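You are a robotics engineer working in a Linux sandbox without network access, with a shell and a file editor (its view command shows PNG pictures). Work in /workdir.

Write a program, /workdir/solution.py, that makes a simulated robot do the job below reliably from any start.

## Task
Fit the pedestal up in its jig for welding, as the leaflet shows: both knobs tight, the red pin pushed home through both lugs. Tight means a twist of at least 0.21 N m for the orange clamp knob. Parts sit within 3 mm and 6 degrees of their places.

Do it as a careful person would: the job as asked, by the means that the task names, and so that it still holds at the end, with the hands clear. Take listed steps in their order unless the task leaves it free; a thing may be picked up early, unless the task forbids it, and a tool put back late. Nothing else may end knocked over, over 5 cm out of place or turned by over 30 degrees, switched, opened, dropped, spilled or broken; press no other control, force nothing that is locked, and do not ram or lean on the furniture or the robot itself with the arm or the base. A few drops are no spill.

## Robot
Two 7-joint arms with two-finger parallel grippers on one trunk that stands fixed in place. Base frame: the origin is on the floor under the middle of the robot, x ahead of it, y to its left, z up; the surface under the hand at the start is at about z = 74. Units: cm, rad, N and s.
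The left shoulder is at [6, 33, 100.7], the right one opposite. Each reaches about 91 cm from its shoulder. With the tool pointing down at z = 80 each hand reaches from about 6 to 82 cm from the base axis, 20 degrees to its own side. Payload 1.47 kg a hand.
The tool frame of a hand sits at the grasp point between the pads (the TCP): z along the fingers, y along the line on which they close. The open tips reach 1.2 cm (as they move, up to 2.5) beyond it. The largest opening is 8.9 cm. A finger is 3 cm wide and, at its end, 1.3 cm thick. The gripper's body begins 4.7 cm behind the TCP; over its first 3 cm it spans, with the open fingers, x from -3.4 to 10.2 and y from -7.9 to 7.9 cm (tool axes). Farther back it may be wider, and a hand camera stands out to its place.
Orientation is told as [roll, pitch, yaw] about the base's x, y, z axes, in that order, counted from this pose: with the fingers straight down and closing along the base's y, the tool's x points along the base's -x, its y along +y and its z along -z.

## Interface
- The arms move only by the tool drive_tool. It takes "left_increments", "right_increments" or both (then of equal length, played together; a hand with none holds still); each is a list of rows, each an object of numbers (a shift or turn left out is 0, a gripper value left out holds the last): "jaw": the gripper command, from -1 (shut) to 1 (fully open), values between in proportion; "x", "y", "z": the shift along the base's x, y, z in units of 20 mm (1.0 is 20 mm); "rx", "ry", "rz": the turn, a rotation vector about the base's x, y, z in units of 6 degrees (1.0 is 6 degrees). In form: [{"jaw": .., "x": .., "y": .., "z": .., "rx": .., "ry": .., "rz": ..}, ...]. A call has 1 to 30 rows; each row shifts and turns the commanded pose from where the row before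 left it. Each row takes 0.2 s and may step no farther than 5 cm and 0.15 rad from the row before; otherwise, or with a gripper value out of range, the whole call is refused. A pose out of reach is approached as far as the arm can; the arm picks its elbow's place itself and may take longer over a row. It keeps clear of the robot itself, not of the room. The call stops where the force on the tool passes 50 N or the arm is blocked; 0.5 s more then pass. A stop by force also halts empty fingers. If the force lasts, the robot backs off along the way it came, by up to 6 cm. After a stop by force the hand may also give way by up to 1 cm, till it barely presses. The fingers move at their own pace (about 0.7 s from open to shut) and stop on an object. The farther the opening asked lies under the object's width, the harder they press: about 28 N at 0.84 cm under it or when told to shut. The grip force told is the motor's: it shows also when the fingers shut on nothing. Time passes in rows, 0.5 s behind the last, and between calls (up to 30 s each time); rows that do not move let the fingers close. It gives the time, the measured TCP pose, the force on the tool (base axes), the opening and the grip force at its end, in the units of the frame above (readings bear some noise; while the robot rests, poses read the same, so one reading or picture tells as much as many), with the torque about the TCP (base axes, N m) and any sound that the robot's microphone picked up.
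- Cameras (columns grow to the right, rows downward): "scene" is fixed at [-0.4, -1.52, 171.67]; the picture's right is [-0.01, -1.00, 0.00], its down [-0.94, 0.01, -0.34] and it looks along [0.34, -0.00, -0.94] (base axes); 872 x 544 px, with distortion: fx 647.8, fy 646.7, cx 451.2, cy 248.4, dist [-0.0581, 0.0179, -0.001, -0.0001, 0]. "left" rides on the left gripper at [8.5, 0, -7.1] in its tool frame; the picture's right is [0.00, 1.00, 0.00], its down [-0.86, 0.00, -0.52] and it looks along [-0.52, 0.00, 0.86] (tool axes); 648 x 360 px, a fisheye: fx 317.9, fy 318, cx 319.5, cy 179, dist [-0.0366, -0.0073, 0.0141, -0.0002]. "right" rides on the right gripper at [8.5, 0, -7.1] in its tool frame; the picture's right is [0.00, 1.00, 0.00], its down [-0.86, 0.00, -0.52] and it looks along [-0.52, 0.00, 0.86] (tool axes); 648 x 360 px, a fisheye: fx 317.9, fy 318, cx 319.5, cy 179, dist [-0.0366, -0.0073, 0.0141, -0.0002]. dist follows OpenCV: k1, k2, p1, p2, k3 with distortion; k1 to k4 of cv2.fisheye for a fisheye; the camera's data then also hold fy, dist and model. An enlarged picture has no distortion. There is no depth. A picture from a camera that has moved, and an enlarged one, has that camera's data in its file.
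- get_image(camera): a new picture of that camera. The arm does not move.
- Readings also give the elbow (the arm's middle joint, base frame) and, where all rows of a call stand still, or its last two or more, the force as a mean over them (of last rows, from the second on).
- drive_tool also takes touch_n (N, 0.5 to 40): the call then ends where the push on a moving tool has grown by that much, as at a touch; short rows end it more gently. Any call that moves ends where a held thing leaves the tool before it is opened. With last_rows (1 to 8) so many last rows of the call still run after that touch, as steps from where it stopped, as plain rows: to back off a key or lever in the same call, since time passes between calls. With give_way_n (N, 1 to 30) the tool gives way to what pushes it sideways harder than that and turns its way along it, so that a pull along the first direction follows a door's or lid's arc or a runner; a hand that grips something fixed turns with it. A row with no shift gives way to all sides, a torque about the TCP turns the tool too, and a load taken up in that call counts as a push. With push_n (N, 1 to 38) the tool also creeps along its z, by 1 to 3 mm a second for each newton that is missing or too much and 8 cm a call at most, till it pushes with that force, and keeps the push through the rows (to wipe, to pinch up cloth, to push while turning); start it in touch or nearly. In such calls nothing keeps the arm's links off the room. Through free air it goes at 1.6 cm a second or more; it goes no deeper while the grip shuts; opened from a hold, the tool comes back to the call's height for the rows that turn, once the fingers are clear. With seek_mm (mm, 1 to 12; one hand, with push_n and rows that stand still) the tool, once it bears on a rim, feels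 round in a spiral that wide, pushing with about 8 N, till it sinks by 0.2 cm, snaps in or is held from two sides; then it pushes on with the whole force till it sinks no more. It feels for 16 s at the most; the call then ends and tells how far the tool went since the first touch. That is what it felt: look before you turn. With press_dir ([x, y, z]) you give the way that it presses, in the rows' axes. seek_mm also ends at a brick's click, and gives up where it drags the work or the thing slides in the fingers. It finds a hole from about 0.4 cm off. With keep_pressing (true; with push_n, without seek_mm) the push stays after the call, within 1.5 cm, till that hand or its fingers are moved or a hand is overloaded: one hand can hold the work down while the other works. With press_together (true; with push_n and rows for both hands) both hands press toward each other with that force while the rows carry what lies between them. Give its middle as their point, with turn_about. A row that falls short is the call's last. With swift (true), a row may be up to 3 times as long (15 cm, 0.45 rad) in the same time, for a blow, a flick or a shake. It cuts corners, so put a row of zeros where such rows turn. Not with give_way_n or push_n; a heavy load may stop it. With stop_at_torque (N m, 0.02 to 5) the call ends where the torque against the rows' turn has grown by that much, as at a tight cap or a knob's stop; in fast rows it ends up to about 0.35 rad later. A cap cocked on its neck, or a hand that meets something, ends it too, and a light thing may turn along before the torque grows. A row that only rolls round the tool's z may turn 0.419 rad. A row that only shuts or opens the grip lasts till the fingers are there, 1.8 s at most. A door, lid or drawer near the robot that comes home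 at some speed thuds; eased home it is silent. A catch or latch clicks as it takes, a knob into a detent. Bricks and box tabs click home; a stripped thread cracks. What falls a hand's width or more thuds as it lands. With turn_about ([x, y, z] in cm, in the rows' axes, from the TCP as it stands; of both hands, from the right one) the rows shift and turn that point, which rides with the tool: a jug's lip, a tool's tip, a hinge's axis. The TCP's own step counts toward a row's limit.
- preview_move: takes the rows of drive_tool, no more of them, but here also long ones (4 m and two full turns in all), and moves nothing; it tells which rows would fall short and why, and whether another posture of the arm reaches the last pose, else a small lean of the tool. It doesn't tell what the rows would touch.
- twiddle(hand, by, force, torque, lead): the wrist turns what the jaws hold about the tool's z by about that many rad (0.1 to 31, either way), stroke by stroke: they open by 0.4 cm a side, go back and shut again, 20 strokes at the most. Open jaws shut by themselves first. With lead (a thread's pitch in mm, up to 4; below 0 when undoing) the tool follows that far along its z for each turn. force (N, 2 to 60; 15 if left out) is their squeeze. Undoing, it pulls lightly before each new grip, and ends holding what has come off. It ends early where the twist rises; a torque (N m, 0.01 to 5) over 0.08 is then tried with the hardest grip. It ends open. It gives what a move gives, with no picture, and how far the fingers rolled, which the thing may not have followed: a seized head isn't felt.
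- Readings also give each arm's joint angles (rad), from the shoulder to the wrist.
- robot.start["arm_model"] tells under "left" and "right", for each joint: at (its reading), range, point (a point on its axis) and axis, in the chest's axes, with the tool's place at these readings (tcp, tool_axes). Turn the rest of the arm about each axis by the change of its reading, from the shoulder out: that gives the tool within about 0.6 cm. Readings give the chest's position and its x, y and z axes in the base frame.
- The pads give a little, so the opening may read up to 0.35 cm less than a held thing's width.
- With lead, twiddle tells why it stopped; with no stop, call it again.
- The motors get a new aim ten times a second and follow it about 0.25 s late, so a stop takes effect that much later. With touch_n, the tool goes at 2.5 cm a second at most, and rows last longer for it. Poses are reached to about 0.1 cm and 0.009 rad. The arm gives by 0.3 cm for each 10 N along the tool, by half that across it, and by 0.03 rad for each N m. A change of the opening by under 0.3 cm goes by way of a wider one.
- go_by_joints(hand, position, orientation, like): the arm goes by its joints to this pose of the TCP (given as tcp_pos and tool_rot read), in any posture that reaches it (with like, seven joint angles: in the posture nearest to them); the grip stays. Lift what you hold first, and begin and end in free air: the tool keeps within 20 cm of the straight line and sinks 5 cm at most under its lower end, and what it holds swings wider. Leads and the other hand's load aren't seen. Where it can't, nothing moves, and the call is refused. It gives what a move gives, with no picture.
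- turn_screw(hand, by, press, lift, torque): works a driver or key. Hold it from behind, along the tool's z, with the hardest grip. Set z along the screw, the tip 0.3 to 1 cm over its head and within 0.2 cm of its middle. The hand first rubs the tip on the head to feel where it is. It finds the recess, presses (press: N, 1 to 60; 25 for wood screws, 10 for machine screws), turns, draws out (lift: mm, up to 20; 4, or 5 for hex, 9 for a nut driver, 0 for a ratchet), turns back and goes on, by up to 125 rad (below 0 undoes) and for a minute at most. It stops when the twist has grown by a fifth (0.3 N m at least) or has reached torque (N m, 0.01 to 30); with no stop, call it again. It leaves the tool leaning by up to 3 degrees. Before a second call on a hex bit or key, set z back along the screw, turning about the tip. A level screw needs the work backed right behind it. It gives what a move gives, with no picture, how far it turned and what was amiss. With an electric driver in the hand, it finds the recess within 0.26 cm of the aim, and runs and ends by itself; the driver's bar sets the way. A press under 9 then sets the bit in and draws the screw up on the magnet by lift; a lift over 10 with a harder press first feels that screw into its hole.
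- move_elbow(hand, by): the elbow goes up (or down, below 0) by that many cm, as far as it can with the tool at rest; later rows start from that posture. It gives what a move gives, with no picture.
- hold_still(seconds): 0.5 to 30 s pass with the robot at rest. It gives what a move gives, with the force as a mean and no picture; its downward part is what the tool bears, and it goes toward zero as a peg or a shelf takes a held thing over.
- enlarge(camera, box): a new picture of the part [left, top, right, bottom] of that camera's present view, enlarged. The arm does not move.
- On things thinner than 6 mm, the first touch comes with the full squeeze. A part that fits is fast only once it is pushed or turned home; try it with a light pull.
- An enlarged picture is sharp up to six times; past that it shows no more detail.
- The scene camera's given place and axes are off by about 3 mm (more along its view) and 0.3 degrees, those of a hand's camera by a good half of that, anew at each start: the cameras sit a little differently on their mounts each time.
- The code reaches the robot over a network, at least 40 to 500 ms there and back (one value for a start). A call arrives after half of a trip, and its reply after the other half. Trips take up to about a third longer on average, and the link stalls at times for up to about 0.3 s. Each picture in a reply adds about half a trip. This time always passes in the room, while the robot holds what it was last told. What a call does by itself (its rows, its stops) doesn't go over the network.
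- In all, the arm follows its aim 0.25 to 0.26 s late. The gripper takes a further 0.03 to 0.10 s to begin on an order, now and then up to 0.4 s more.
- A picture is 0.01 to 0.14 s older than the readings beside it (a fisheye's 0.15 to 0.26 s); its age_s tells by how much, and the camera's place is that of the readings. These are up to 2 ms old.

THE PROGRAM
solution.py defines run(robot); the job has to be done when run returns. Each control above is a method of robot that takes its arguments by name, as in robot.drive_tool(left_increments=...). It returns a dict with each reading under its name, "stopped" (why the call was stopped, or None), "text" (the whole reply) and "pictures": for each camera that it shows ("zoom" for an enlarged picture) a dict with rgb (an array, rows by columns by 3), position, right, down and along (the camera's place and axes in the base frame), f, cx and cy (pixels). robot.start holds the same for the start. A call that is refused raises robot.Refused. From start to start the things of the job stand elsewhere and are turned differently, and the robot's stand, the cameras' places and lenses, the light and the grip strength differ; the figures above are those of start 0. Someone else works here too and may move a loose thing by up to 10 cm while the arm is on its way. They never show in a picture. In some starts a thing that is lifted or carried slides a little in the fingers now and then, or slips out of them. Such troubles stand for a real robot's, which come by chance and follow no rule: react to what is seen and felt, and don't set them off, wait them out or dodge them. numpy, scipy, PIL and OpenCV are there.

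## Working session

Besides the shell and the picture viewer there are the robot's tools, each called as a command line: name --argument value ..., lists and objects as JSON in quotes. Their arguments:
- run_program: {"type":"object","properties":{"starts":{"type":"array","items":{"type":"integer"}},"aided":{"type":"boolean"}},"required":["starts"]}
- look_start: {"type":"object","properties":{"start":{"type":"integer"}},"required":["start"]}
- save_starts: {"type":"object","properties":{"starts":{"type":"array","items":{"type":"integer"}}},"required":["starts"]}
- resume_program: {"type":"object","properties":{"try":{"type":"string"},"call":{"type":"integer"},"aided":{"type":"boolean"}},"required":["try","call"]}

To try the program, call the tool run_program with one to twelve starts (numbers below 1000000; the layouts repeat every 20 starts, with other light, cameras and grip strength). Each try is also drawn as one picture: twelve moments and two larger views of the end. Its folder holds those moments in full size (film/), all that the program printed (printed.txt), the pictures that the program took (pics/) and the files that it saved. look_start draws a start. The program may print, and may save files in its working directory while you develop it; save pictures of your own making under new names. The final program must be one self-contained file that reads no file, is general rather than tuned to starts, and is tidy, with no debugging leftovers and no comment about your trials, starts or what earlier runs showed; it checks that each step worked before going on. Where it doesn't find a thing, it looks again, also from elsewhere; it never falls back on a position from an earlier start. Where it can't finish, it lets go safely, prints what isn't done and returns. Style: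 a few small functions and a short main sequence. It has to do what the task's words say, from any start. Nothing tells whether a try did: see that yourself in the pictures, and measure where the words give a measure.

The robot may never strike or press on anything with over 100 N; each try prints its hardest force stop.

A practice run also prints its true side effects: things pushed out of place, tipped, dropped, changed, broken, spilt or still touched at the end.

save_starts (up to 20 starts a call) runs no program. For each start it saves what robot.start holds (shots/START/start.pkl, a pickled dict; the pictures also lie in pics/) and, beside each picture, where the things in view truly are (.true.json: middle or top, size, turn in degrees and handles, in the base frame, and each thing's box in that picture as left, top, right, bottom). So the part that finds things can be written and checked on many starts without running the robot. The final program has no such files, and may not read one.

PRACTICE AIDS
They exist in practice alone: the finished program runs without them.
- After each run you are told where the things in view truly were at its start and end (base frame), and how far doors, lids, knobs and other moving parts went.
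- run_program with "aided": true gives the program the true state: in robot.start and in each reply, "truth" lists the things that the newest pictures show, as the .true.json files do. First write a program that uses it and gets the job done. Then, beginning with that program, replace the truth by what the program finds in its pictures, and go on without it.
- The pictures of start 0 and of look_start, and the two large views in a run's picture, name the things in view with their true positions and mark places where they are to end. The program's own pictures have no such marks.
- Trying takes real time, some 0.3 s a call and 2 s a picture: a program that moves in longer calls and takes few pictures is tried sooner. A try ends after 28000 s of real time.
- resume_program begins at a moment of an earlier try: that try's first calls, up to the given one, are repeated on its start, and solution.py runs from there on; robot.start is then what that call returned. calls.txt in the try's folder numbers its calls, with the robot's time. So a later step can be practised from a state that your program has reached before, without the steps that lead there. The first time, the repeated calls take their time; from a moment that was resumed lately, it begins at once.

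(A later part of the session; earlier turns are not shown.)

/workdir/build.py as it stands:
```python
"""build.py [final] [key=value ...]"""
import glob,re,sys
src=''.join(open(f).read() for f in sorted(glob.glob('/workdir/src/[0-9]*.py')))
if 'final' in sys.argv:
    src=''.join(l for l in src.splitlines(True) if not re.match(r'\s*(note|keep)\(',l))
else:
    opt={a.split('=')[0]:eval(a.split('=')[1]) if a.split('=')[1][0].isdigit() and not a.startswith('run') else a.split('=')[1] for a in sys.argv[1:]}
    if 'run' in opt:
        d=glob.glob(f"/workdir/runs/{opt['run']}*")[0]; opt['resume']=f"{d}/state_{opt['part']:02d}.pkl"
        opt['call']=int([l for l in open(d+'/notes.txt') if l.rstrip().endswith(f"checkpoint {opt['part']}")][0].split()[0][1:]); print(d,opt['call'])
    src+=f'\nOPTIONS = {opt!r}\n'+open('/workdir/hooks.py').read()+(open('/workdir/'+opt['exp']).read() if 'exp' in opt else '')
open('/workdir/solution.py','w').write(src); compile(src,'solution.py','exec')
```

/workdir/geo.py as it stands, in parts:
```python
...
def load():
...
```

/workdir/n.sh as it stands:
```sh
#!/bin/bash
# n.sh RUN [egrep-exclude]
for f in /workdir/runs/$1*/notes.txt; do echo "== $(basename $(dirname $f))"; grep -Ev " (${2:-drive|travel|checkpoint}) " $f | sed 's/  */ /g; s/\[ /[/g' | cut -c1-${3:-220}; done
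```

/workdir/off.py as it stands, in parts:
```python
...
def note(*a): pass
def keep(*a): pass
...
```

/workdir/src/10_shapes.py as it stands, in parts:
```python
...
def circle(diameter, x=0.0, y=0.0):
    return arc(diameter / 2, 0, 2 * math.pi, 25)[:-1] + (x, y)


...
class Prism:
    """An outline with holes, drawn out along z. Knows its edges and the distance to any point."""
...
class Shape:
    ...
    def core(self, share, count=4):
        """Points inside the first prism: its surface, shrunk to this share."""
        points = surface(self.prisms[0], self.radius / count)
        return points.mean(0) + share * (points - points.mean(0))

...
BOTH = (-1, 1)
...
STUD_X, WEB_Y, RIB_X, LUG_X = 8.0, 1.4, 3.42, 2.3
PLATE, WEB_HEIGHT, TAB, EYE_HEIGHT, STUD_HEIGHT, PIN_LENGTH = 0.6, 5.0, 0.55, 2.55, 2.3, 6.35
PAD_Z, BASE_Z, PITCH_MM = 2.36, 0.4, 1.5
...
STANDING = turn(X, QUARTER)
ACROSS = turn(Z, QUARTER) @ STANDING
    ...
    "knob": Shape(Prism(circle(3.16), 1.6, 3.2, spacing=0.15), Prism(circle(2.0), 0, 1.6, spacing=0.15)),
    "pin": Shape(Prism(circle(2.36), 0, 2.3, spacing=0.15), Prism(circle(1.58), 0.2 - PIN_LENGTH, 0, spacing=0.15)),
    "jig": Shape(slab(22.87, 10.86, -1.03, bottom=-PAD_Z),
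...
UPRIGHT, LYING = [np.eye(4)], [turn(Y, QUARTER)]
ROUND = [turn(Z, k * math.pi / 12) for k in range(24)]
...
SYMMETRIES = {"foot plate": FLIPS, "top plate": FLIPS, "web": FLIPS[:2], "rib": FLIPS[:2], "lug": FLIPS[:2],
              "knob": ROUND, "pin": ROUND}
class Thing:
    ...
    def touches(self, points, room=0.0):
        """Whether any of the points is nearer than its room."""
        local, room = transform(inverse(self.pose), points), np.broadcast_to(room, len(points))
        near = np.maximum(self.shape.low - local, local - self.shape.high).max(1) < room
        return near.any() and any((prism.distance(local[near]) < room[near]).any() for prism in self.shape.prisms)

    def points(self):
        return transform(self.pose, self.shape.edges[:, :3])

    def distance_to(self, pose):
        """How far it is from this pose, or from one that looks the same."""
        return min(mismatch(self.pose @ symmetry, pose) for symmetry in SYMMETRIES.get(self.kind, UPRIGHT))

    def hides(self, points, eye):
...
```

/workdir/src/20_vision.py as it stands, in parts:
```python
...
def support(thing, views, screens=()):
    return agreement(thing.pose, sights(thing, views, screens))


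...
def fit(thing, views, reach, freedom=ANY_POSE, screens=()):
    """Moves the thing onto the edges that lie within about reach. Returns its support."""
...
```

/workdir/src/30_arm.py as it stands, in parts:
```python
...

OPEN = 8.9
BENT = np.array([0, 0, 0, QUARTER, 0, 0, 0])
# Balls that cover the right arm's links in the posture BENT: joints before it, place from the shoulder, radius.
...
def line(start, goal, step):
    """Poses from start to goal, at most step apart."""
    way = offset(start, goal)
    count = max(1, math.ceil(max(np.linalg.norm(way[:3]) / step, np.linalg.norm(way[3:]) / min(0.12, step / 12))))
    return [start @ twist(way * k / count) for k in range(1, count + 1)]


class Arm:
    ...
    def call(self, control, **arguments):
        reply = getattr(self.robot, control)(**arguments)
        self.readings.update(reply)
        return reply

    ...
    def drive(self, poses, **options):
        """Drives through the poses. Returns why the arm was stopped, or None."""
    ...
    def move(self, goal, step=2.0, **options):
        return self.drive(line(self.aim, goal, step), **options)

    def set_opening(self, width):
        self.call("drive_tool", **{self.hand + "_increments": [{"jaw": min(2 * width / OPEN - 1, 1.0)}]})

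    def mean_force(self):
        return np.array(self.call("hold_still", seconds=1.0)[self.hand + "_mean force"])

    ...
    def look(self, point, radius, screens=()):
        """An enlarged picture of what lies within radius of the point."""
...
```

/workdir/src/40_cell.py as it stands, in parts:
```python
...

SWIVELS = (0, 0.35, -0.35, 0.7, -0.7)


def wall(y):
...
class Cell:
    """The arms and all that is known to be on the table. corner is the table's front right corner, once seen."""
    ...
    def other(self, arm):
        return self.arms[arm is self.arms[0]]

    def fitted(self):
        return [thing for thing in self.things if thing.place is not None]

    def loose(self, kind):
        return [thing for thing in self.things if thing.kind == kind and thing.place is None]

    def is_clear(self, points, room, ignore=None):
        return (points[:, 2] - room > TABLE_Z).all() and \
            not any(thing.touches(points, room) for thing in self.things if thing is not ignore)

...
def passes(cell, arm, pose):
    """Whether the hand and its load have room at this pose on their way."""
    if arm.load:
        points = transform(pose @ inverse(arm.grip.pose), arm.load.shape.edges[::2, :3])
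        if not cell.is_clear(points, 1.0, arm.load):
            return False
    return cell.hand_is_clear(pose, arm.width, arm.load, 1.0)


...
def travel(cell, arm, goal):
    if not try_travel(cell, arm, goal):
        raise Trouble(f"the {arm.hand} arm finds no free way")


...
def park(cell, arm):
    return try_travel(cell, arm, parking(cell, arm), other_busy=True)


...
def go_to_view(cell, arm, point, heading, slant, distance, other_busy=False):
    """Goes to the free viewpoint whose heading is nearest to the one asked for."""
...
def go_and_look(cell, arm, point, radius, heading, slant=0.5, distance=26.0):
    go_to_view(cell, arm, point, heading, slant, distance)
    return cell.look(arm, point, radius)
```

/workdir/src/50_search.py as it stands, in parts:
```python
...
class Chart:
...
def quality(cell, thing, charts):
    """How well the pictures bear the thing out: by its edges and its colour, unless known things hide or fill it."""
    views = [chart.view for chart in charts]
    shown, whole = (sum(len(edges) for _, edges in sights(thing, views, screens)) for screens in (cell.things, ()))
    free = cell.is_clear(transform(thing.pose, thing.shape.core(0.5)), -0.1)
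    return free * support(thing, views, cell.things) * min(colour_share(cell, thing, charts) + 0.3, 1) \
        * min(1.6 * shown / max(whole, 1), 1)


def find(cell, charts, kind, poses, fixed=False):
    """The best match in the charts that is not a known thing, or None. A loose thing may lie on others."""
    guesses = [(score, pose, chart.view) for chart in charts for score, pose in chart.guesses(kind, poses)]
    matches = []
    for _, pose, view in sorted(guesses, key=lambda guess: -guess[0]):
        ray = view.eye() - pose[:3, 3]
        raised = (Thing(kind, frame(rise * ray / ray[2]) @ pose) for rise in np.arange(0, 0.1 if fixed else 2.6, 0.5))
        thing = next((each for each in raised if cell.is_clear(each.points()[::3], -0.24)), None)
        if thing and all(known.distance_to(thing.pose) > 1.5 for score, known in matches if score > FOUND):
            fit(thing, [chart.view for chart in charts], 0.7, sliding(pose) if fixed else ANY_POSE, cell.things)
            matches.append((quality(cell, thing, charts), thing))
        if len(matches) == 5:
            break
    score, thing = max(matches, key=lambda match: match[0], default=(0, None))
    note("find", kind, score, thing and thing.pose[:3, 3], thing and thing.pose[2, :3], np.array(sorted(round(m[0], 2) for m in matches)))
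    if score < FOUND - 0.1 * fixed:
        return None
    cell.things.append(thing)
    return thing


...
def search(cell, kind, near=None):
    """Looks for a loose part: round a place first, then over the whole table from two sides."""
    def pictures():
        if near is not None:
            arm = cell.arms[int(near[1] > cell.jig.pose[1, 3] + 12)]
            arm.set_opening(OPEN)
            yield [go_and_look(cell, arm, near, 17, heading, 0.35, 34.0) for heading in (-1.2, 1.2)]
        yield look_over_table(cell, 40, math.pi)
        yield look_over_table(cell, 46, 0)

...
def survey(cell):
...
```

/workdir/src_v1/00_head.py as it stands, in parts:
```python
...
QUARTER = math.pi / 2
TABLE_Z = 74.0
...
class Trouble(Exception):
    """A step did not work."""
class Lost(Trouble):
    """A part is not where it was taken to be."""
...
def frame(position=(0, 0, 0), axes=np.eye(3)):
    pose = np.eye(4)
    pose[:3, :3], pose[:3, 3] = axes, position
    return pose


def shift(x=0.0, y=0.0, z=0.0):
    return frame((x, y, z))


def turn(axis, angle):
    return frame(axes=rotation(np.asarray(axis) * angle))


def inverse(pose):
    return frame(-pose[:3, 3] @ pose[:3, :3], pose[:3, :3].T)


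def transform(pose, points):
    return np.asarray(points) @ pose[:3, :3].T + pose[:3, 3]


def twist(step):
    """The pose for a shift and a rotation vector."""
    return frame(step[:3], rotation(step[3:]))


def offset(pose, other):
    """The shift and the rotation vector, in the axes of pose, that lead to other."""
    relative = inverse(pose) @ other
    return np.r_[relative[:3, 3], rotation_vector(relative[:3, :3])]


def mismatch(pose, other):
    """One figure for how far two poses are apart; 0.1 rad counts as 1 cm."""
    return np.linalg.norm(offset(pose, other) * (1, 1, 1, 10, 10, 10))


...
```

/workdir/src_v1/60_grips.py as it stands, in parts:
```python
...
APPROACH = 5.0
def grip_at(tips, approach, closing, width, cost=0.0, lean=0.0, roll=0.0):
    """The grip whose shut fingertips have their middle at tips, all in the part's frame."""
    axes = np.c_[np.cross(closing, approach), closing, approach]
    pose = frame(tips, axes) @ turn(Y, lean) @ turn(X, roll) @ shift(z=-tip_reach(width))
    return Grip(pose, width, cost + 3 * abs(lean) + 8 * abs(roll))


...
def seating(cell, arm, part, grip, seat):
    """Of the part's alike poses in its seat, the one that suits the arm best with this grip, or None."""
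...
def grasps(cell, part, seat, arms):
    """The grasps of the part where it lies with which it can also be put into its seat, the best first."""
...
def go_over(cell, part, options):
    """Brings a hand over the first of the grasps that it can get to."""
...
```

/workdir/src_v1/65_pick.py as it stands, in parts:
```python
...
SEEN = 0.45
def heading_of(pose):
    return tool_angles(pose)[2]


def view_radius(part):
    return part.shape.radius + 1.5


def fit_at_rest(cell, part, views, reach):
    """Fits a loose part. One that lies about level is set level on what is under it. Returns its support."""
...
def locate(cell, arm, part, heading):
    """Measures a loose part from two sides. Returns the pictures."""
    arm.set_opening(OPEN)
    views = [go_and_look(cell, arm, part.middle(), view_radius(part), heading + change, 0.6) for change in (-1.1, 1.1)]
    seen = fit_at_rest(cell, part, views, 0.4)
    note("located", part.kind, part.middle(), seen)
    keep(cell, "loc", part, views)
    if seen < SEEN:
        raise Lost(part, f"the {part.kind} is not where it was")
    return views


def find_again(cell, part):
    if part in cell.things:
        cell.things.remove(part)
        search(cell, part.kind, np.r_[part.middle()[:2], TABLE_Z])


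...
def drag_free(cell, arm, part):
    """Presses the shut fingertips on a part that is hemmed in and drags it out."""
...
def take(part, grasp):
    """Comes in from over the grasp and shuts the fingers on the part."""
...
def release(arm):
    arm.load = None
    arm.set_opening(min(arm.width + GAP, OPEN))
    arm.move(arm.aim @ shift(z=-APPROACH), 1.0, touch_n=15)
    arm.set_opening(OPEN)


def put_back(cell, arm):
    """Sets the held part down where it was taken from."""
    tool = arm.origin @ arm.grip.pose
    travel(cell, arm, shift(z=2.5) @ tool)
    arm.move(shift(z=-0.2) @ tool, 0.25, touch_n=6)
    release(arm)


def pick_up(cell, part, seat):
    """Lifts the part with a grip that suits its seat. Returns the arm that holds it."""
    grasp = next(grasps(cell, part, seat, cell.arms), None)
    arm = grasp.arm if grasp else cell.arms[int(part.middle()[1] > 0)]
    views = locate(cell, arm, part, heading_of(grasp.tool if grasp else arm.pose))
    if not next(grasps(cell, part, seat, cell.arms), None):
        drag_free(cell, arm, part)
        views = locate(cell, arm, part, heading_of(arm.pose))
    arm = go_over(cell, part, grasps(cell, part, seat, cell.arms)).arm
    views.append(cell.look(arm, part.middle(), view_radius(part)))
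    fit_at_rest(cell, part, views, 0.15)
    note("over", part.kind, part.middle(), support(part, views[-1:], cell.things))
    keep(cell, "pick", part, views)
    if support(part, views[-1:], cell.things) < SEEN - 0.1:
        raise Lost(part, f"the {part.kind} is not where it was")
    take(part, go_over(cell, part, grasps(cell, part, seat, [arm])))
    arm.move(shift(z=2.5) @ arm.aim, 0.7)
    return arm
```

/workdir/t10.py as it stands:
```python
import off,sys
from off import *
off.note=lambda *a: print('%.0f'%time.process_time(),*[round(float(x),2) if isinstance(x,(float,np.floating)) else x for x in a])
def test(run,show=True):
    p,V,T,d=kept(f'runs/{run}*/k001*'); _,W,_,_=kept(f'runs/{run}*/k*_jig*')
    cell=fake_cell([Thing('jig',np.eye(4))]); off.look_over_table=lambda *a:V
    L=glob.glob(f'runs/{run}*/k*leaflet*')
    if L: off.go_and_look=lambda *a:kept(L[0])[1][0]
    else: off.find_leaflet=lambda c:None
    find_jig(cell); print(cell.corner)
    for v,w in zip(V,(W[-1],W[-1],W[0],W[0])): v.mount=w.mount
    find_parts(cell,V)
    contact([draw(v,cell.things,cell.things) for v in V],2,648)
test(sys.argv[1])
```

```bash
cd /workdir && python3 - <<'E'
import re
def sub(f,a,b):
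    s=open(f).read(); assert s.count(a)==1,(f,a,s.count(a)); open(f,'w').write(s.replace(a,b))
sub('src/50_search.py','''    free = cell.is_clear(transform(thing.pose, thing.shape.core(0.5)), -0.1)
''','''    free = not any(known.touches(transform(thing.pose, thing.shape.core(0.5)), -0.1) for known in cell.things)
''')
sub('src/65_pick.py','fit_at_rest(cell, part, views, 0.4)','fit_at_rest(cell, part, views, 0.6)')
sub('src/40_cell.py','''        if not cell.is_clear(points, 1.0, arm.load):''','''        if points[:, 2].min() < CARRY_Z or not cell.is_clear(points, 1.0, arm.load):''')
sub('src/40_cell.py','''SWIVELS = (0, 0.35, -0.35, 0.7, -0.7)
''','''SWIVELS = (0, 0.35, -0.35, 0.7, -0.7)
CARRY_Z = TABLE_Z + 4.2
''')
s=open('src/65_pick.py').read()
s=s[:s.index('def pick_up(')]+'''def examine(cell, part, seat):
    """Measures a loose part with the arm that is likely to take it. Returns that arm and the pictures."""
    grasp = next(grasps(cell, part, seat, cell.arms), None)
    arm = grasp.arm if grasp else cell.arms[int(part.middle()[1] > 0)]
    return arm, locate(cell, arm, part, heading_of(grasp.tool if grasp else arm.pose))


def seize(cell, part, views, choices):
    """Takes the part with the best of the choices, after a last look from over it. Returns the arm that holds it."""
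    arm = go_over(cell, part, choices(cell.arms)).arm
    views = views + [cell.look(arm, part.middle(), view_radius(part))]
    fit_at_rest(cell, part, views, 0.15)
    note("over", part.kind, part.middle(), support(part, views[-1:], cell.things))
    keep(cell, "pick", part, views)
    if support(part, views[-1:], cell.things) < SEEN - 0.1:
        raise Lost(part, f"the {part.kind} is not where it was")
    take(part, go_over(cell, part, choices([arm])))
    return arm


def pick_up(cell, arm, part, seat, views):
    """Takes the part with a grip that suits its seat. Returns the arm that holds it."""
    if not next(grasps(cell, part, seat, cell.arms), None):
        drag_free(cell, arm, part)
        views = locate(cell, arm, part, heading_of(arm.pose))
    return seize(cell, part, views, functools.partial(grasps, cell, part, seat))


'''
open('src/65_pick.py','w').write(s)
open('src/70_job.py','w').write('''# ---------------------------------------------------------------- putting a part in its place

DECK = 2 * PLATE + WEB_HEIGHT
PLACES = [("foot plate", shift(z=PLATE / 2)),
          *[("knob", shift(s * STUD_X, 0, PLATE)) for s in BOTH],
          *[("web", shift(0, s * WEB_Y, PLATE) @ STANDING) for s in BOTH],
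          *[("rib", shift(s * RIB_X, 0, PLATE) @ ACROSS) for s in BOTH],
          ("top plate", shift(z=DECK - PLATE / 2)),
          *[("lug", shift(s * LUG_X, 0, DECK) @ ACROSS) for s in BOTH],
          ("pin", shift(-LUG_X - 0.3, 0, DECK + EYE_HEIGHT) @ turn(Y, -QUARTER))]
RESTS_ON = {"web": "foot plate", "rib": "web", "top plate": "web", "lug": "top plate", "pin": "lug"}
# How far out of its seat a part first meets others, and how far out it is left for screwing or pressing home.
ENGAGEMENT = {"foot plate": STUD_HEIGHT, "knob": STUD_HEIGHT - PLATE, "web": TAB, "rib": WEB_HEIGHT,
              "top plate": TAB, "lug": TAB, "pin": PIN_LENGTH}
LEFT_OUT = {"knob": 1.1, "pin": 0.9}
TIGHT_TORQUE, SEATED, UPRIGHT_ANGLE = 0.3, 0.28, 0.1


def seat_for(cell, kind, place):
    """Where the part belongs, going by the measured poses of the parts that take it."""
    design = cell.jig.pose @ place
    errors = [offset(design, thing.pose @ inverse(thing.place) @ place)
              for thing in cell.fitted() if thing.kind == RESTS_ON.get(kind)]
    return design @ twist(np.mean(errors, 0)) if errors else design


def way_out(cell, kind):
    """Axes whose z is the direction in which a part leaves its seat."""
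    return (cell.jig.pose @ turn(Y, -QUARTER * (kind == "pin")))[:3, :3]


def standing_out(cell, part, seat):
    return (part.pose - seat)[:3, 3] @ way_out(cell, part.kind)[:, 2]


def sits(cell, part, seat, out=0.0):
    """Whether the part is in its seat, or in line with it and at most this far out."""
    lifted = np.clip(standing_out(cell, part, seat), 0, out) * way_out(cell, part.kind)[:, 2]
    error = offset(frame(lifted) @ seat, part.alike(seat))
    tilt = error[3:5] if SYMMETRIES[part.kind] is ROUND else error[3:]
    note("sits", part.kind, error, standing_out(cell, part, seat))
    return np.linalg.norm(error[:3]) < SEATED and np.linalg.norm(tilt) < UPRIGHT_ANGLE


def watch(cell, arm, part):
    """Pictures of a part at the jig from the hand that works and from the other one."""
    observer = cell.other(arm)
    go_to_view(cell, observer, transform(cell.jig.pose, (0, 0, 5)), -0.8 * observer.side, 0.95, 36.0, True)
    return [cell.look(each, part.middle(), view_radius(part)) for each in (observer, arm)]


def measure_load(cell, arm, views):
    """Finds how the part sits in the fingers, where it may have slid."""
    part, axes, before = arm.load, np.abs(arm.grip.pose[:3, :3]), arm.load.pose
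    seen = fit(part, views, 0.8, np.r_[axes @ (1.6, 0.05, 1.6), axes @ (0.05, 0.8, 0.02)], cell.things)
    note("in hand", part.kind, offset(before, part.pose), seen)
    keep(cell, "held", part, views)
    if seen < SEEN - 0.1:
        part.pose = before
    arm.grip = arm.grip._replace(pose=inverse(part.pose) @ arm.pose)


def hover(cell, arm, seat, out):
    """Holds the part in line with its seat, this far out, and measures it there. Returns its pose in the seat."""
    part = arm.load
    for above in (3.0, 0.0):
        pose = seating(cell, arm, part, arm.grip, seat)
        if pose is None:
            raise Trouble(f"the {part.kind} cannot be set down with this grip")
        travel(cell, arm, frame(out * way_out(cell, part.kind)[:, 2] + above * Z) @ pose @ arm.grip.pose)
        measure_load(cell, arm, watch(cell, arm, part))
    return pose


def lower(arm, tool):
    """Lowers the tool to this pose. Where its load bears on a rim, it feels round for the way in."""
    stopped = arm.move(shift(z=-0.1) @ tool, 0.25, touch_n=8)
    note("lowered", (arm.pose - tool)[:3, 3], stopped and stopped[:30], arm.readings[arm.hand + "_force"], arm.readings[arm.hand + "_ft_torque"])
    if (arm.pose - tool)[2, 3] > 0.25:
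        arm.drive([arm.aim] * 2, push_n=8, seek_mm=3, press_dir=[0, 0, -1])
        arm.aim = arm.pose
        note("sought", (arm.pose - tool)[:3, 3], arm.readings["text"][-400:])


def slide_pin(cell, arm, seat, unloaded, end):
    """Slides the pin in short steps till it stands out by end. False if it jams.

    It is steered to ride lightly on the floor of the eyes, so that it neither lifts nor cocks a lug.
    """
    axes, way, jams = way_out(cell, "pin"), np.sign(end - standing_out(cell, arm.load, seat)), 0
    for _ in range(30):
        out, force = standing_out(cell, arm.load, seat), (arm.mean_force() - unloaded) @ axes
        note("pin", round(out, 2), force.round(1))
        if way * (out - end) > -0.06:
            return True
        jammed = abs(force[2]) > 3.5
        jams += jammed
        if jams > 2:
            break
        aside = np.clip(0.025 * (force[:2] - (1.5 * (out < PIN_LENGTH - 0.7), 0)), -0.06, 0.06)
        step = way * (-0.5 if jammed else min(0.5, abs(out - end)))
        arm.move(frame(axes @ (*aside, step)) @ arm.aim, 0.125, touch_n=6)
    return False


def thread_pin(cell, arm, seat):
    """Slides the pin through both eyes, or draws it out again if it jams."""
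    unloaded = arm.mean_force()
    if not any(slide_pin(cell, arm, seat, unloaded, end) for end in (LEFT_OUT["pin"], PIN_LENGTH + 0.3)):
        release(arm)
        raise Trouble("the pin is stuck")


def insert(cell, arm, seat):
    """Feels the held part into its seat. If it does not get there it is drawn back, measured and tried anew."""
    part, way = arm.load, way_out(cell, arm.load.kind)[:, 2]
    clear, left_out = ENGAGEMENT[part.kind], LEFT_OUT.get(part.kind, 0)
    for _ in range(4):
        pose = hover(cell, arm, seat, clear + 1.2)
        over, near, end = (frame(way * out) @ pose @ arm.grip.pose for out in (clear + 1.2, clear + 0.3, 0.8 * left_out))
        arm.move(over, 0.7)
        arm.move(near, 0.5, touch_n=8)
        if part.kind == "pin":
            thread_pin(cell, arm, seat)
        else:
            lower(arm, end)
        measure_load(cell, arm, watch(cell, arm, part))
        if sits(cell, part, seat, left_out):
            return
        arm.move(frame(way * (clear + 1.2 - standing_out(cell, part, seat))) @ arm.aim, 0.3)
    raise Trouble(f"the {part.kind} does not go into its place")


def tighten(arm):
    arm.load = None
    for _ in range(5):
        reply = arm.call("twiddle", hand=arm.hand, by=31.0, force=15.0, torque=TIGHT_TORQUE, lead=PITCH_MM)
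        arm.aim = arm.pose
        note("twiddle", reply["stopped"], reply["fingers rolled"], arm.pose[:3, 3])
        if "twist" in (reply["stopped"] or ""):
            return
    raise Trouble("the knob does not get tight")


def measure_placed(cell, arm, part):
    views = watch(cell, arm, part)
    seen = fit(part, views, 0.3, (0.4, 0.4, 0.4, 0.05, 0.05, 0.05), cell.things)
    note("placed", part.kind, part.middle(), seen)
    keep(cell, "placed", part, views)
    if seen < SEEN:
        raise Trouble(f"the {part.kind} does not show in its place")


def press_pin(cell, arm, pin, seat):
    """Presses the pin's head home with the side of the shut fingers."""
    way, grip = way_out(cell, "pin")[:, 2], grip_at((0.7, 0, PIN_HEAD + FINGER / 2), X, Y, 0)
    pose = seating(cell, arm, pin, grip, seat)
    if pose is None:
        raise Trouble("the pin's head is out of reach")
    for depth in (0.1, 0.2, 0.3):
        start, end = (frame(way * out) @ pose @ grip.pose for out in (standing_out(cell, pin, seat) + 0.7, -depth))
        arm.set_opening(0)
        travel(cell, arm, shift(z=APPROACH) @ start)
        arm.move(start, 0.7, touch_n=6)
        stopped = arm.move(end, 0.125, touch_n=6)
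        note("pressed", (arm.pose - end)[:3, 3], stopped, arm.mean_force())
        pin.pose = frame(way * ((arm.pose - end)[:3, 3] @ way - depth - standing_out(cell, pin, seat))) @ pin.pose
        arm.drive(line(arm.aim, start, 0.5) + line(start, shift(z=APPROACH) @ start, 1.0))
        arm.set_opening(OPEN)
        measure_placed(cell, arm, pin)
        if standing_out(cell, pin, seat) < 0.1:
            return


# ---------------------------------------------------------------- the job

MAX_SETBACKS = 12


def fit_part(cell, kind, place):
    seat = seat_for(cell, kind, place)
    part = min(cell.loose(kind), key=lambda thing: mismatch(frame(thing.middle()), frame(seat[:3, 3])), default=None) or search(cell, kind)
    arm, views = examine(cell, part, seat)
    engaged = sits(cell, part, seat, LEFT_OUT.get(kind, 0))
    if kind == "knob" or not engaged:
        arm = pick_up(cell, arm, part, seat, views)
        if not engaged:
            arm.move(shift(z=2.5) @ arm.aim, 0.7)
            insert(cell, arm, seat)
        if kind == "knob":
            tighten(arm)
            part.pose = seat
        release(arm)
        measure_placed(cell, arm, part)
    if kind == "pin":
        press_pin(cell, arm, part, seat)
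    if not sits(cell, part, seat):
        raise Trouble(f"the {kind} does not sit in its place")
    part.pose, part.place = part.alike(seat), place


def inspect(cell):
    """Checks the pedestal from the top down, as far as a layer that holds. Parts out of place count as loose again."""
    middle = transform(cell.jig.pose, (0, 0, 4))
    views = [go_and_look(cell, arm, middle, 12, arm.side * heading, slant, 30.0) for arm in cell.arms
             for heading, slant in ((-0.7, 0.85), (-2.3, 0.6))]
    keep(cell, "inspect", None, views)
    for kind in reversed(ENGAGEMENT):
        layer = [part for part in cell.fitted() if part.kind == kind]
        for part in layer:
            seen = fit(part, views, 0.3, (0.4, 0.4, 0.4, 0.05, 0.05, 0.05), cell.things)
            note("inspected", kind, seen)
            if seen < SEEN - 0.1 or not sits(cell, part, seat_for(cell, kind, part.place)):
                part.place = None
        if any(part.place is not None for part in layer):
            return


def free_hands(cell):
    """Puts back what is held, and draws the hands away from whatever they are near."""
    for arm in cell.arms:
        if arm.load:
            put_back(cell, arm)
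        elif not passes(cell, arm, arm.pose):
            release(arm)


def still_to_fit(cell):
    return [(kind, place) for kind, place in PLACES if not any(part.place is place for part in cell.things)]


def assemble(cell):
    """Fits the parts in the leaflet's order, and takes stock after each setback and at the end."""
    setback = None
    for _ in range(MAX_SETBACKS):
        try:
            if setback:
                free_hands(cell)
            if isinstance(setback, Lost):
                find_again(cell, setback.part)
            if setback and cell.fitted():
                inspect(cell)
            while still_to_fit(cell):
                fit_part(cell, *still_to_fit(cell)[0])
            inspect(cell)
            if not still_to_fit(cell):
                return
            setback = None
        except Trouble as trouble:
            note("SETBACK", trouble)
            setback = trouble
    raise setback or Trouble("parts do not stay in their places")


def run(robot):
    cell = Cell(robot)
    try:
        survey(cell)
        assemble(cell)
    except (Trouble, robot.Refused) as trouble:
        print(f"Stopped: {trouble}. Not fitted: {', '.join(kind for kind, _ in still_to_fit(cell))}.")
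    with contextlib.suppress(Trouble, robot.Refused):
        free_hands(cell)
    for arm in cell.arms:
        with contextlib.suppress(Trouble, robot.Refused):
            park(cell, arm)
''')
sub('src/10_shapes.py','''    def distance_to(self, pose):
        """How far it is from this pose, or from one that looks the same."""
        return min(mismatch(self.pose @ symmetry, pose) for symmetry in SYMMETRIES.get(self.kind, UPRIGHT))
''','''    def alike(self, pose):
        """Of its poses that look the same, the nearest to the given one."""
        return min((self.pose @ symmetry for symmetry in SYMMETRIES.get(self.kind, UPRIGHT)), key=lambda own: mismatch(own, pose))
''')
sub('src/50_search.py','known.distance_to(thing.pose) > 1.5','mismatch(known.alike(thing.pose), thing.pose) > 1.5')
sub('src/10_shapes.py','STUD_HEIGHT, PIN_LENGTH = 0.6, 5.0, 0.55, 2.55, 2.3, 6.35','STUD_HEIGHT = 0.6, 5.0, 0.55, 2.55, 2.3\nPIN_LENGTH, PIN_HEAD = 6.35, 2.3')
sub('src/10_shapes.py','Prism(circle(2.36), 0, 2.3, spacing','Prism(circle(2.36), 0, PIN_HEAD, spacing')
sub('src/30_arm.py','OPEN = 8.9\n','OPEN, FINGER = 8.9, 3.0\n')
E
grep -h "lowered\|twiddle" runs/019_start5/notes.txt runs/019_start1/notes.txt | cut -c1-170 | head -30; python3 t10.py 021_start8 2>&1 | cut -c1-170
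```

```text
#93 t202 c85 lowered [ 0.054 -0.057  0.11 ] None [ 0.1  0.7 -3.4] [0.14 0.07 0.01]
#128 t246 c88 lowered [0.052 0.02  0.05 ] None [ 0.7  2.  -1. ] [-0.03 -0.05  0.  ]
#129 t310 c88 twiddle None 18.500 [ 47.03 -20.96  81.08]
#130 t371 c88 twiddle None 15.708 [ 47.04 -20.99  80.78]
#131 t406 c88 twiddle the twist at the wrist rose to the torque asked for 3.630 [ 47.03 -20.99  80.76]
#166 t450 c93 lowered [0.093 0.016 0.414] stopped in row 5 (right hand): [-1.3  0.3  0.5] [-0.03  0.02 -0.02]
#174 t458 c93 lowered [-0.02  -0.012 -0.064] stopped in row 5 (right hand): [-2.  -1.9  1.1] [ 0.01 -0.05 -0.03]
#175 t521 c93 twiddle None 18.500 [47.06 -4.95 80.83]
#176 t583 c93 twiddle None 15.708 [47.03 -4.97 80.36]
#177 t616 c93 twiddle the twist at the wrist rose to the torque asked for 3.735 [47.03 -4.98 80.27]
#212 t658 c96 lowered [ 0.113 -0.07   0.466] stopped in row 4 (right hand): [0.6 0.4 0. ] [ 0.05 -0.03 -0.02]
#220 t665 c97 lowered [ 0.023 -0.02   0.077] None [-1.3  0.3  2.9] [-0.2   0.05  0.  ]
#256 t716 c100 lowered [0.009 0.035 0.051] None [-0.2  0.8  1.8] [-0.08 -0.03 -0.02]
#291 t762 c103 lowered [0.038 0.072 0.111] None [-3.5  3.   4.2] [-0.05  0.06  0.01]
#326 t810 c108 lowered [-0.03   0.044  0.03 ] stopped in row 22 (right hand) [ 0.8  2.5 -0.2] [-0.03 -0.04  0.01]
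#367 t869 c113 lowered [ 0.078 -0.004  0.106] None [ 0.4  2.3 -0.5] [-0.02  0.01 -0.03]
#402 t916 c118 lowered [0.002 0.076 0.089] None [-1.  -0.9  3. ] [-0.04 -0.04 -0.01]
#437 t961 c122 lowered [-0.049  0.005  0.041] None [-0.7  2.   3.2] [ 0.09 -0.06  0.  ]
16 find jig 0.74 [36.779 -2.917 76.36 ] [0. 0. 1.] [0.16 0.18 0.19 0.36 0.74]
17 leaflet 0.19 [72.429 -3.917 87.25 ] -90.0
18 clutter [52. 41. 74.] [58.  44.5 74. ]
[ 20. -48.]
29 find rack 0.6 [52.391  2.025 74.   ] [0. 0. 1.] [0.37 0.38 0.47 0.5  0.6 ]
33 rack [np.float64(2.7802556012885282), np.float64(0.5128771103214204)]
39 find tray 0.69 [36.422 21.593 74.   ] [-0. -0.  1.] [0.   0.   0.35 0.69 0.69]
48 find foot plate 0.72 [25.183  0.638 74.046] [-0.001  0.017  1.   ] [0.   0.   0.18 0.3  0.72]
54 find top plate 0.72 [44.764 24.229 75.314] [0.027 0.274 0.961] [0.   0.   0.   0.   0.72]
58 find knob 0.78 [ 36.363 -38.379  73.817] [0.016 0.027 1.   ] [0.2  0.23 0.74 0.74 0.78]
62 find knob 0.74 [ 29.707 -29.995  73.812] [0.024 0.01  1.   ] [0.   0.2  0.23 0.74 0.74]
65 find pin 0.59 [ 40.336 -29.005  76.197] [-0.997  0.068 -0.026] [0.12 0.33 0.59]
```

```bash
cd /workdir && cat > ed.py <<'E'
def sub(f,a,b):
    f='/workdir/src/'+[x for x in __import__('os').listdir('/workdir/src') if x.startswith(f)][0]
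    s=open(f).read(); assert s.count(a)==1,(f,a,s.count(a)); open(f,'w').write(s.replace(a,b))
def redef(f,name,new):
    """replace a top-level function"""
    import re
    f='/workdir/src/'+[x for x in __import__('os').listdir('/workdir/src') if x.startswith(f)][0]
    s=open(f).read(); m=re.search(r'^def '+name+r'\(.*?(?=^\S|\Z)',s,re.S|re.M); assert m,name
    open(f,'w').write(s[:m.start()]+(new.strip('\n')+'\n\n\n' if new else '')+s[m.end():])
E
python3 - <<'E'
from ed import *
redef('70','thread_pin','''
def thread_pin(cell, arm, seat):
    """Slides the pin through both eyes. False if it jammed and was drawn out again."""
    unloaded = arm.mean_force()
    if slide_pin(cell, arm, seat, unloaded, LEFT_OUT["pin"]):
        return True
    if slide_pin(cell, arm, seat, unloaded, PIN_LENGTH + 0.3):
        return False
    release(arm)
    raise Trouble("the pin is stuck")
''')
redef('70','lower','''
def lower(cell, arm, seat):
    """Lowers the load into its seat, feeling round for the way in where it bears on a rim. Whether it got there."""
    part, left_out = arm.load, LEFT_OUT.get(arm.load.kind, 0)
    stopped = arm.move(shift(z=0.8 * left_out - 0.1 - standing_out(cell, part, seat)) @ arm.aim, 0.25, touch_n=8)
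    note("lowered", (part.pose - seat)[:3, 3], stopped and stopped[:30], arm.readings[arm.hand + "_force"], arm.readings[arm.hand + "_ft_torque"])
    if standing_out(cell, part, seat) > left_out + 0.2:
        arm.drive([arm.aim] * 2, push_n=8, seek_mm=3, press_dir=[0, 0, -1])
        arm.aim = arm.pose
        note("sought", (part.pose - seat)[:3, 3], arm.readings["text"][-400:])
    measure_load(cell, arm, watch(cell, arm, part))
    return sits(cell, part, seat, left_out)
''')
redef('70','insert','''
def insert(cell, arm, seat):
    """Feels the held part into its seat. If it does not get there it is drawn back, measured and tried anew."""
    part, way, clear = arm.load, way_out(cell, arm.load.kind)[:, 2], ENGAGEMENT[arm.load.kind]
    for _ in range(4):
        tool = hover(cell, arm, seat, clear + 1.2) @ arm.grip.pose
        arm.move(frame(way * (clear + 1.2)) @ tool, 0.7)
        arm.move(frame(way * (clear + 0.3)) @ tool, 0.5, touch_n=8)
        if (thread_pin if part.kind == "pin" else lower)(cell, arm, seat):
            return
        arm.move(frame(way * (clear + 1.2 - standing_out(cell, part, seat))) @ arm.aim, 0.3)
    raise Trouble(f"the {part.kind} does not go into its place")
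''')
sub('70','''        pin.pose = frame(way * ((arm.pose - end)[:3, 3] @ way - depth - standing_out(cell, pin, seat))) @ pin.pose
''','''        pin.pose = frame(-way * standing_out(cell, pin, seat)) @ pin.pose
''')
sub('70','''key=lambda thing: mismatch(frame(thing.middle()), frame(seat[:3, 3])), default=None) or''','''key=lambda thing: math.dist(thing.middle(), seat[:3, 3]), default=None) or''')
E
python3 build.py
```

```text
(no output)
```

run_program --starts '[0,5]'

```text
start 0: the program ran to its end; ended at 1525 s after 584 calls; force stops 0; side effects: none; picture: runs/022_start0/film.png
truly, at the start (base frame, cm): long foot plate middle [26.6, 17.5, 75.0], turned 113.0 degrees; short top plate middle [41.4, 25.8, 75.7], turned -94.0 degrees; long web middle [52.5, 18.0, 77.5], turned -90.0 degrees; cross rib middle [52.5, -3.5, 76.9], turned -90.0 degrees; eye lug middle [52.5, -14.0, 76.8], turned -90.0 degrees; long web middle [52.5, 6.0, 77.5], turned -90.0 degrees; cross rib middle [52.5, -8.5, 76.9], turned -90.0 degrees; eye lug middle [52.5, -19.0, 76.8], turned -90.0 degrees; red gauge pin middle [40.4, -27.0, 76.4], turned 0.0 degrees; orange clamp knob middle [43.2, -35.6, 75.6], turned -47.0 degrees; orange clamp knob middle [61.3, -19.9, 75.6], turned 80.0 degrees; pedestal leaflet middle [68.6, 5.1, 87.3], turned -91.0 degrees; blue plug middle [39.3, 45.2, 74.8], turned 0.0 degrees; red plug middle [34.9, 45.8, 74.8], turned 0.0 degrees; yellow plug middle [43.7, 47.2, 74.8], turned 0.0 degrees; white plug middle [30.5, 44.9, 74.8], turned 0.0 degrees
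truly, at the end (base frame, cm): long foot plate middle [37.0, -3.0, 76.7], turned -90.0 degrees; short top plate middle [41.4, 25.8, 75.7], turned -94.0 degrees; long web middle [35.6, -3.0, 79.5], turned -90.0 degrees; cross rib middle [37.0, -6.4, 79.5], turned 91.0 degrees; eye lug middle [52.5, -14.0, 76.8], turned -90.0 degrees; long web middle [38.4, -3.0, 79.5], turned 90.0 degrees; cross rib middle [53.1, -8.5, 76.9], turned -90.0 degrees; eye lug middle [52.5, -19.0, 76.8], turned -90.0 degrees; red gauge pin middle [40.4, -27.0, 76.4], turned 0.0 degrees; orange clamp knob middle [37.0, -11.0, 78.6], turned -54.0 degrees; orange clamp knob middle [37.0, 5.0, 78.6], turned -94.0 degrees; blue plug middle [39.3, 45.2, 74.8], turned 0.0 degrees; yellow plug middle [43.7, 47.2, 74.8], turned 0.0 degrees; red plug middle [34.9, 45.8, 74.8], turned 0.0 degrees; white plug middle [30.5, 44.9, 74.8], turned 0.0 degrees; green plug middle [26.1, 47.8, 74.8], turned 0.0 degrees
Stopped: there is no room to grasp the rib. Not fitted: rib, top plate, lug, lug, pin.

start 5: the program ran to its end; ended at 1137 s after 558 calls; force stops 0; side effects: none; picture: runs/022_start5/film.png
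truly, at the start (base frame, cm): long foot plate middle [51.3, 17.1, 75.5], turned -138.0 degrees; short top plate middle [38.1, -8.3, 75.2], turned 21.0 degrees; long web middle [62.5, 8.0, 77.5], turned -90.0 degrees; cross rib middle [62.5, -13.5, 76.9], turned -90.0 degrees; eye lug middle [62.5, -24.0, 76.8], turned -90.0 degrees; long web middle [62.5, -4.0, 77.5], turned -90.0 degrees; cross rib middle [62.5, -18.5, 76.9], turned -90.0 degrees; eye lug middle [62.5, -29.0, 76.8], turned -90.0 degrees; red gauge pin middle [50.4, -37.0, 76.4], turned 0.0 degrees; orange clamp knob middle [42.7, -30.2, 75.6], turned -110.0 degrees; orange clamp knob middle [59.1, -38.6, 75.6], turned 24.0 degrees; pedestal leaflet middle [83.2, -16.4, 87.3], turned -89.0 degrees; blue plug middle [49.3, 35.2, 74.8], turned 0.0 degrees; red plug middle [44.9, 35.8, 74.8], turned 0.0 degrees; white plug middle [40.5, 34.9, 74.8], turned 0.0 degrees; yellow plug middle [53.7, 37.2, 74.8], turned 0.0 degrees
truly, at the end (base frame, cm): long foot plate middle [47.0, -13.0, 76.7], turned -90.0 degrees; short top plate middle [47.0, -12.9, 82.3], turned 90.0 degrees; long web middle [45.6, -13.0, 79.5], turned -90.0 degrees; cross rib middle [47.0, -9.6, 79.5], turned -90.0 degrees; eye lug middle [47.1, -15.2, 84.5], turned -90.0 degrees; long web middle [48.4, -13.0, 79.5], turned -90.0 degrees; cross rib middle [47.1, -16.4, 79.5], turned -90.0 degrees; eye lug middle [47.0, -10.7, 84.5], turned -90.0 degrees; red gauge pin middle [47.1, -13.7, 85.1], turned 0.0 degrees; orange clamp knob middle [47.0, -21.0, 78.6], turned 101.0 degrees; orange clamp knob middle [47.0, -5.0, 78.6], turned -82.0 degrees; white plug middle [40.5, 34.9, 74.8], turned 0.0 degrees; red plug middle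 [44.9, 35.8, 74.8], turned 0.0 degrees; green plug middle [36.1, 37.8, 74.8], turned 0.0 degrees; blue plug middle [49.3, 35.2, 74.8], turned 0.0 degrees; yellow plug middle [53.7, 37.2, 74.8], turned 0.0 degrees
```

```bash
cd /workdir; ./n.sh 022_start0 "drive|travel|checkpoint|find|jig|rack|leaflet|clutter|twiddle" 190 | awk '/located rib/{f=1} f' | head -50; ./n.sh 022_start0 | grep -E "SETBACK|sought" | head -20
```

```text
#288 t872 c138 located rib [52.565 -8.51 76.898] 0.735
#288 t872 c138 sits rib [-15.488 -2.451 -2.053 0.001 0.011 -0.001] -2.462
#291 t877 c140 over rib [52.592 -8.505 76.893] 0.734
#292 t881 c141 grasp right 0.000 [-0. -0. -1.579]
#294 t885 c141 down [-0.065 -0.001 0.003 0.004 -0.002 -0.001] None
#295 t886 c141 shut 5.790 [-0.055 0.018 -0.037 0.002 -0.002 -0.001]
#296 t888 c141 SETBACK the rib slipped out of the fingers
#344 t1012 c181 inspected web 0.741
#344 t1012 c181 sits web [0.033 -0.012 -0.033 -0.003 -0.009 -0.002] -0.012
#344 t1012 c182 inspected web 0.727
#344 t1012 c182 sits web [0.021 0.014 0.041 -0.015 0.014 0.001] 0.014
#351 t1025 c184 located rib [34.578 3.874 77.03 ] 0.349
#351 t1025 c184 SETBACK the rib is not where it was
#372 t1073 c192 inspected web 0.759
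#372 t1073 c192 sits web [0.032 -0.006 0.036 -0.017 -0.007 -0. ] -0.006
#372 t1073 c193 inspected web 0.728
#372 t1073 c193 sits web [0.021 0.016 0.042 -0.015 0.013 -0. ] 0.016
#380 t1093 c196 located rib [52.412 -3.54 76.892] 0.705
#380 t1093 c196 sits rib [-15.31 -2.817 2.829 -0. -0.003 0.016] -2.572
#383 t1099 c199 over rib [52.474 -3.532 76.893] 0.671
#384 t1104 c199 grasp right 0.000 [-0. -0. 1.564]
#386 t1108 c199 down [0.048 -0.006 0.003 0.002 0.002 0. ] None
#387 t1109 c199 shut 5.820 [0.048 0.024 0.003 0.002 0. 0. ]
#395 t1123 c201 in hand rib [0.029 -0.09 0.256 -0.018 -0.005 -0.011] 0.764
#400 t1129 c202 in hand rib [0.05 0.007 0.002 0.004 -0.001 -0.001] 0.809
#403 t1136 c202 lowered [0.028 -0.061 2.045] stopped in row 16 (right hand) [0.4 -1.3 -1.7] [0.04 -0.03 -0.05]
#404 t1155 c202 sought [0.053 -0.114 -0.029] -0.12] | right_width: 5.82 | right_grasp_force: 26.2 | right_joint angles: [0.668, 0.044, 0.037, 2.492, 0.021, 0.572, -0.902] | right_elbow: [10.
#408 t1158 c203 in hand rib [-0.048 -0.05 0.101 -0.012 0.005 0.008] 0.771
#408 t1158 c203 sits rib [0. -0.08 -0.239 -0.001 0.014 0.004] -0.080
#415 t1168 c204 placed rib [37.023 -6.558 79.277] 0.854
#415 t1168 c204 sits rib [0.089 -0.186 -0.103 -0.004 -0.004 0.03 ] -0.187
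#422 t1185 c207 located rib [41.215 23.383 76.253] 0.632
#422 t1185 c207 sits rib [-4.454 -1.364 25.389 -1.33 -0.074 -0.038] -1.299
#422 t1185 c207 SETBACK there is no room to grasp the rib
#435 t1212 c209 inspected rib 0.718
#435 t1212 c209 sits rib [0.103 -0.058 0. 0.005 0.012 0.017] -0.060
#442 t1224 c211 located rib [41.182 23.486 76.249] 0.637
#442 t1224 c211 sits rib [-4.411 -1.352 25.497 -1.336 -0.052 -0.05 ] -1.287
#442 t1224 c211 SETBACK there is no room to grasp the rib
#455 t1254 c214 inspected rib 0.681
#455 t1254 c214 sits rib [0.085 -0.059 0.014 0. 0.017 0.016] -0.060
#462 t1266 c216 located rib [41.183 23.487 76.255] 0.641
#462 t1266 c216 sits rib [-4.411 -1.382 25.49 -1.322 -0.051 -0.049] -1.317
#462 t1266 c216 SETBACK there is no room to grasp the rib
#475 t1297 c219 inspected rib 0.705
#475 t1297 c219 sits rib [0.106 -0.065 -0.011 0.006 0.014 0.016] -0.066
#482 t1308 c221 located rib [41.186 23.47 76.322] 0.641
#482 t1308 c221 sits rib [-4.417 -1.303 25.475 -1.327 -0.053 -0.049] -1.238
#482 t1308 c221 SETBACK there is no room to grasp the rib
#495 t1339 c223 inspected rib 0.721
#83 t207 c81 SETBACK the foot plate slipped out of the fingers
#270 t848 c133 sought [0.087 -0.117 0.043] 642, -0.803] | right_elbow: [11.05, -27.73, 129.86] | right joints allow a turn about the tool's z of: [3.84, -2.269] | the right tool went since the first touch: [0.0, -0.1, -0
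#296 t888 c141 SETBACK the rib slipped out of the fingers
#351 t1025 c184 SETBACK the rib is not where it was
#404 t1155 c202 sought [0.053 -0.114 -0.029] -0.12] | right_width: 5.82 | right_grasp_force: 26.2 | right_joint angles: [0.668, 0.044, 0.037, 2.492, 0.021, 0.572, -0.902] | right_elbow: [10.85, -28.77, 129.75] | right jo
#422 t1185 c207 SETBACK there is no room to grasp the rib
#442 t1224 c211 SETBACK there is no room to grasp the rib
#462 t1266 c216 SETBACK there is no room to grasp the rib
#482 t1308 c221 SETBACK there is no room to grasp the rib
#502 t1350 c225 SETBACK there is no room to grasp the rib
#522 t1392 c229 SETBACK there is no room to grasp the rib
#542 t1434 c234 SETBACK there is no room to grasp the rib
#562 t1476 c238 SETBACK there is no room to grasp the rib
#582 t1519 c243 SETBACK there is no room to grasp the rib
```

```bash
cd /workdir && ./n.sh 022_start5 "drive|travel|checkpoint|find|jig|rack|leaflet|clutter|twiddle" 190 | awk '/located pin/{f=1} f' | head -50; ./n.sh 022_start5 x 500| grep -E "SETBACK|sought|lowered" | head -20; grep -h " drive " runs/022_start5/notes.txt | grep -iE "click|thud|sound" | head
```

```text
#474 t1009 c177 located pin [50.477 -37.061 76.429] 0.649
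#474 t1009 c177 sits pin [-8.689 -3.632 22.445 0.006 0.003 0.075] 23.350
#477 t1014 c179 over pin [50.454 -37.054 76.415] 0.641
#478 t1017 c179 grasp right 0.000 [0.03 0. -1.574]
#480 t1021 c179 down [-0.031 -0.065 0.048 0. 0.002 0. ] None
#481 t1022 c179 shut 2.360 [-0.041 -0.025 0.029 -0.001 -0. 0. ]
#488 t1028 c180 in hand pin [-0.025 -0.001 -0.151 0.003 -0.001 0.006] 0.686
#493 t1032 c181 in hand pin [-0.016 -0.013 -0.044 0.002 -0.001 -0. ] 0.708
#497 t1038 c181 pin 6.500 [0.3 -0.3 -0.4]
#499 t1042 c181 pin 6.040 [0.4 0. -0. ]
#501 t1045 c181 pin 5.650 [0.9 0.3 0.1]
#503 t1048 c181 pin 5.250 [1.6 0.5 -0. ]
#505 t1051 c181 pin 4.730 [2.5 0.5 2.2]
#507 t1054 c181 pin 4.220 [2.3 0.4 3.2]
#509 t1057 c181 pin 3.800 [2.2 0.5 3. ]
#511 t1061 c181 pin 3.300 [2.4 0.8 3.4]
#513 t1064 c181 pin 2.730 [0.9 0.2 3. ]
#515 t1067 c181 pin 2.350 [3.9 0.2 4.6]
#517 t1070 c181 pin 2.600 [-0. 0.1 -0.1]
#519 t1073 c181 pin 2.210 [2. 0.5 0.1]
#521 t1076 c181 pin 1.670 [2.7 0.6 0.2]
#523 t1080 c181 pin 1.350 [0.3 0.2 2.5]
#525 t1083 c181 pin 0.740 [1.7 0.1 2.9]
#532 t1090 c183 placed pin [47.042 -14.657 85.243] 0.721
#537 t1101 c183 pressed [0.09 -0.024 0.107] None [-0.02 0.06 0.09]
#543 t1108 c184 placed pin [47.072 -13.677 85.211] 0.735
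#543 t1108 c184 sits pin [0.015 -0.034 -0.04 0.011 0.006 -0.002] -0.040
#556 t1132 c187 inspected pin 0.603
#556 t1132 c187 sits pin [-0.07 -0.041 0. 0.012 -0.002 -0.004] 0.000
#558 t1137 c187 END
#80 t175 c85 lowered [0.023 -0.045 0.055] stopped in row 12 (right hand) [-0.1 0.2 -1.2] [-0.25 0.11 -0.05]
#120 t227 c96 lowered [0.064 0.06 0.986] None [1. 1.8 1.5] [0.08 -0.09 0. ]
#168 t452 c106 lowered [0.064 0.008 0.967] None [0.9 0.6 2.6] [0.02 0.07 0.01]
#212 t666 c116 lowered [-0.021 0.051 0.063] None [-1.5 0.5 3.3] [-0.14 0.06 -0.01]
#254 t726 c128 lowered [0.024 0.058 0.083] None [-0.2 1.5 0.7] [-0.01 0. -0.01]
#294 t779 c138 lowered [0. 0.117 0.022] None [0.7 3.4 2.8] [0.03 0.07 0.03]
#334 t832 c147 lowered [-0.013 0.059 0.182] None [0.2 2.9 1.4] [-0.07 -0.07 -0.05]
#376 t891 c156 lowered [-0.029 0.063 0.085] None [0. 0. -0.8] [0.06 -0.01 -0.02]
#416 t940 c165 lowered [0.11 -0.001 0.052] None [-1.4 -0.2 3. ] [0. -0.03 0.02]
#456 t989 c173 lowered [0.014 0.027 0.04 ] None [-0.1 -1.2 2.5] [-0.12 -0.08 -0.01]
```

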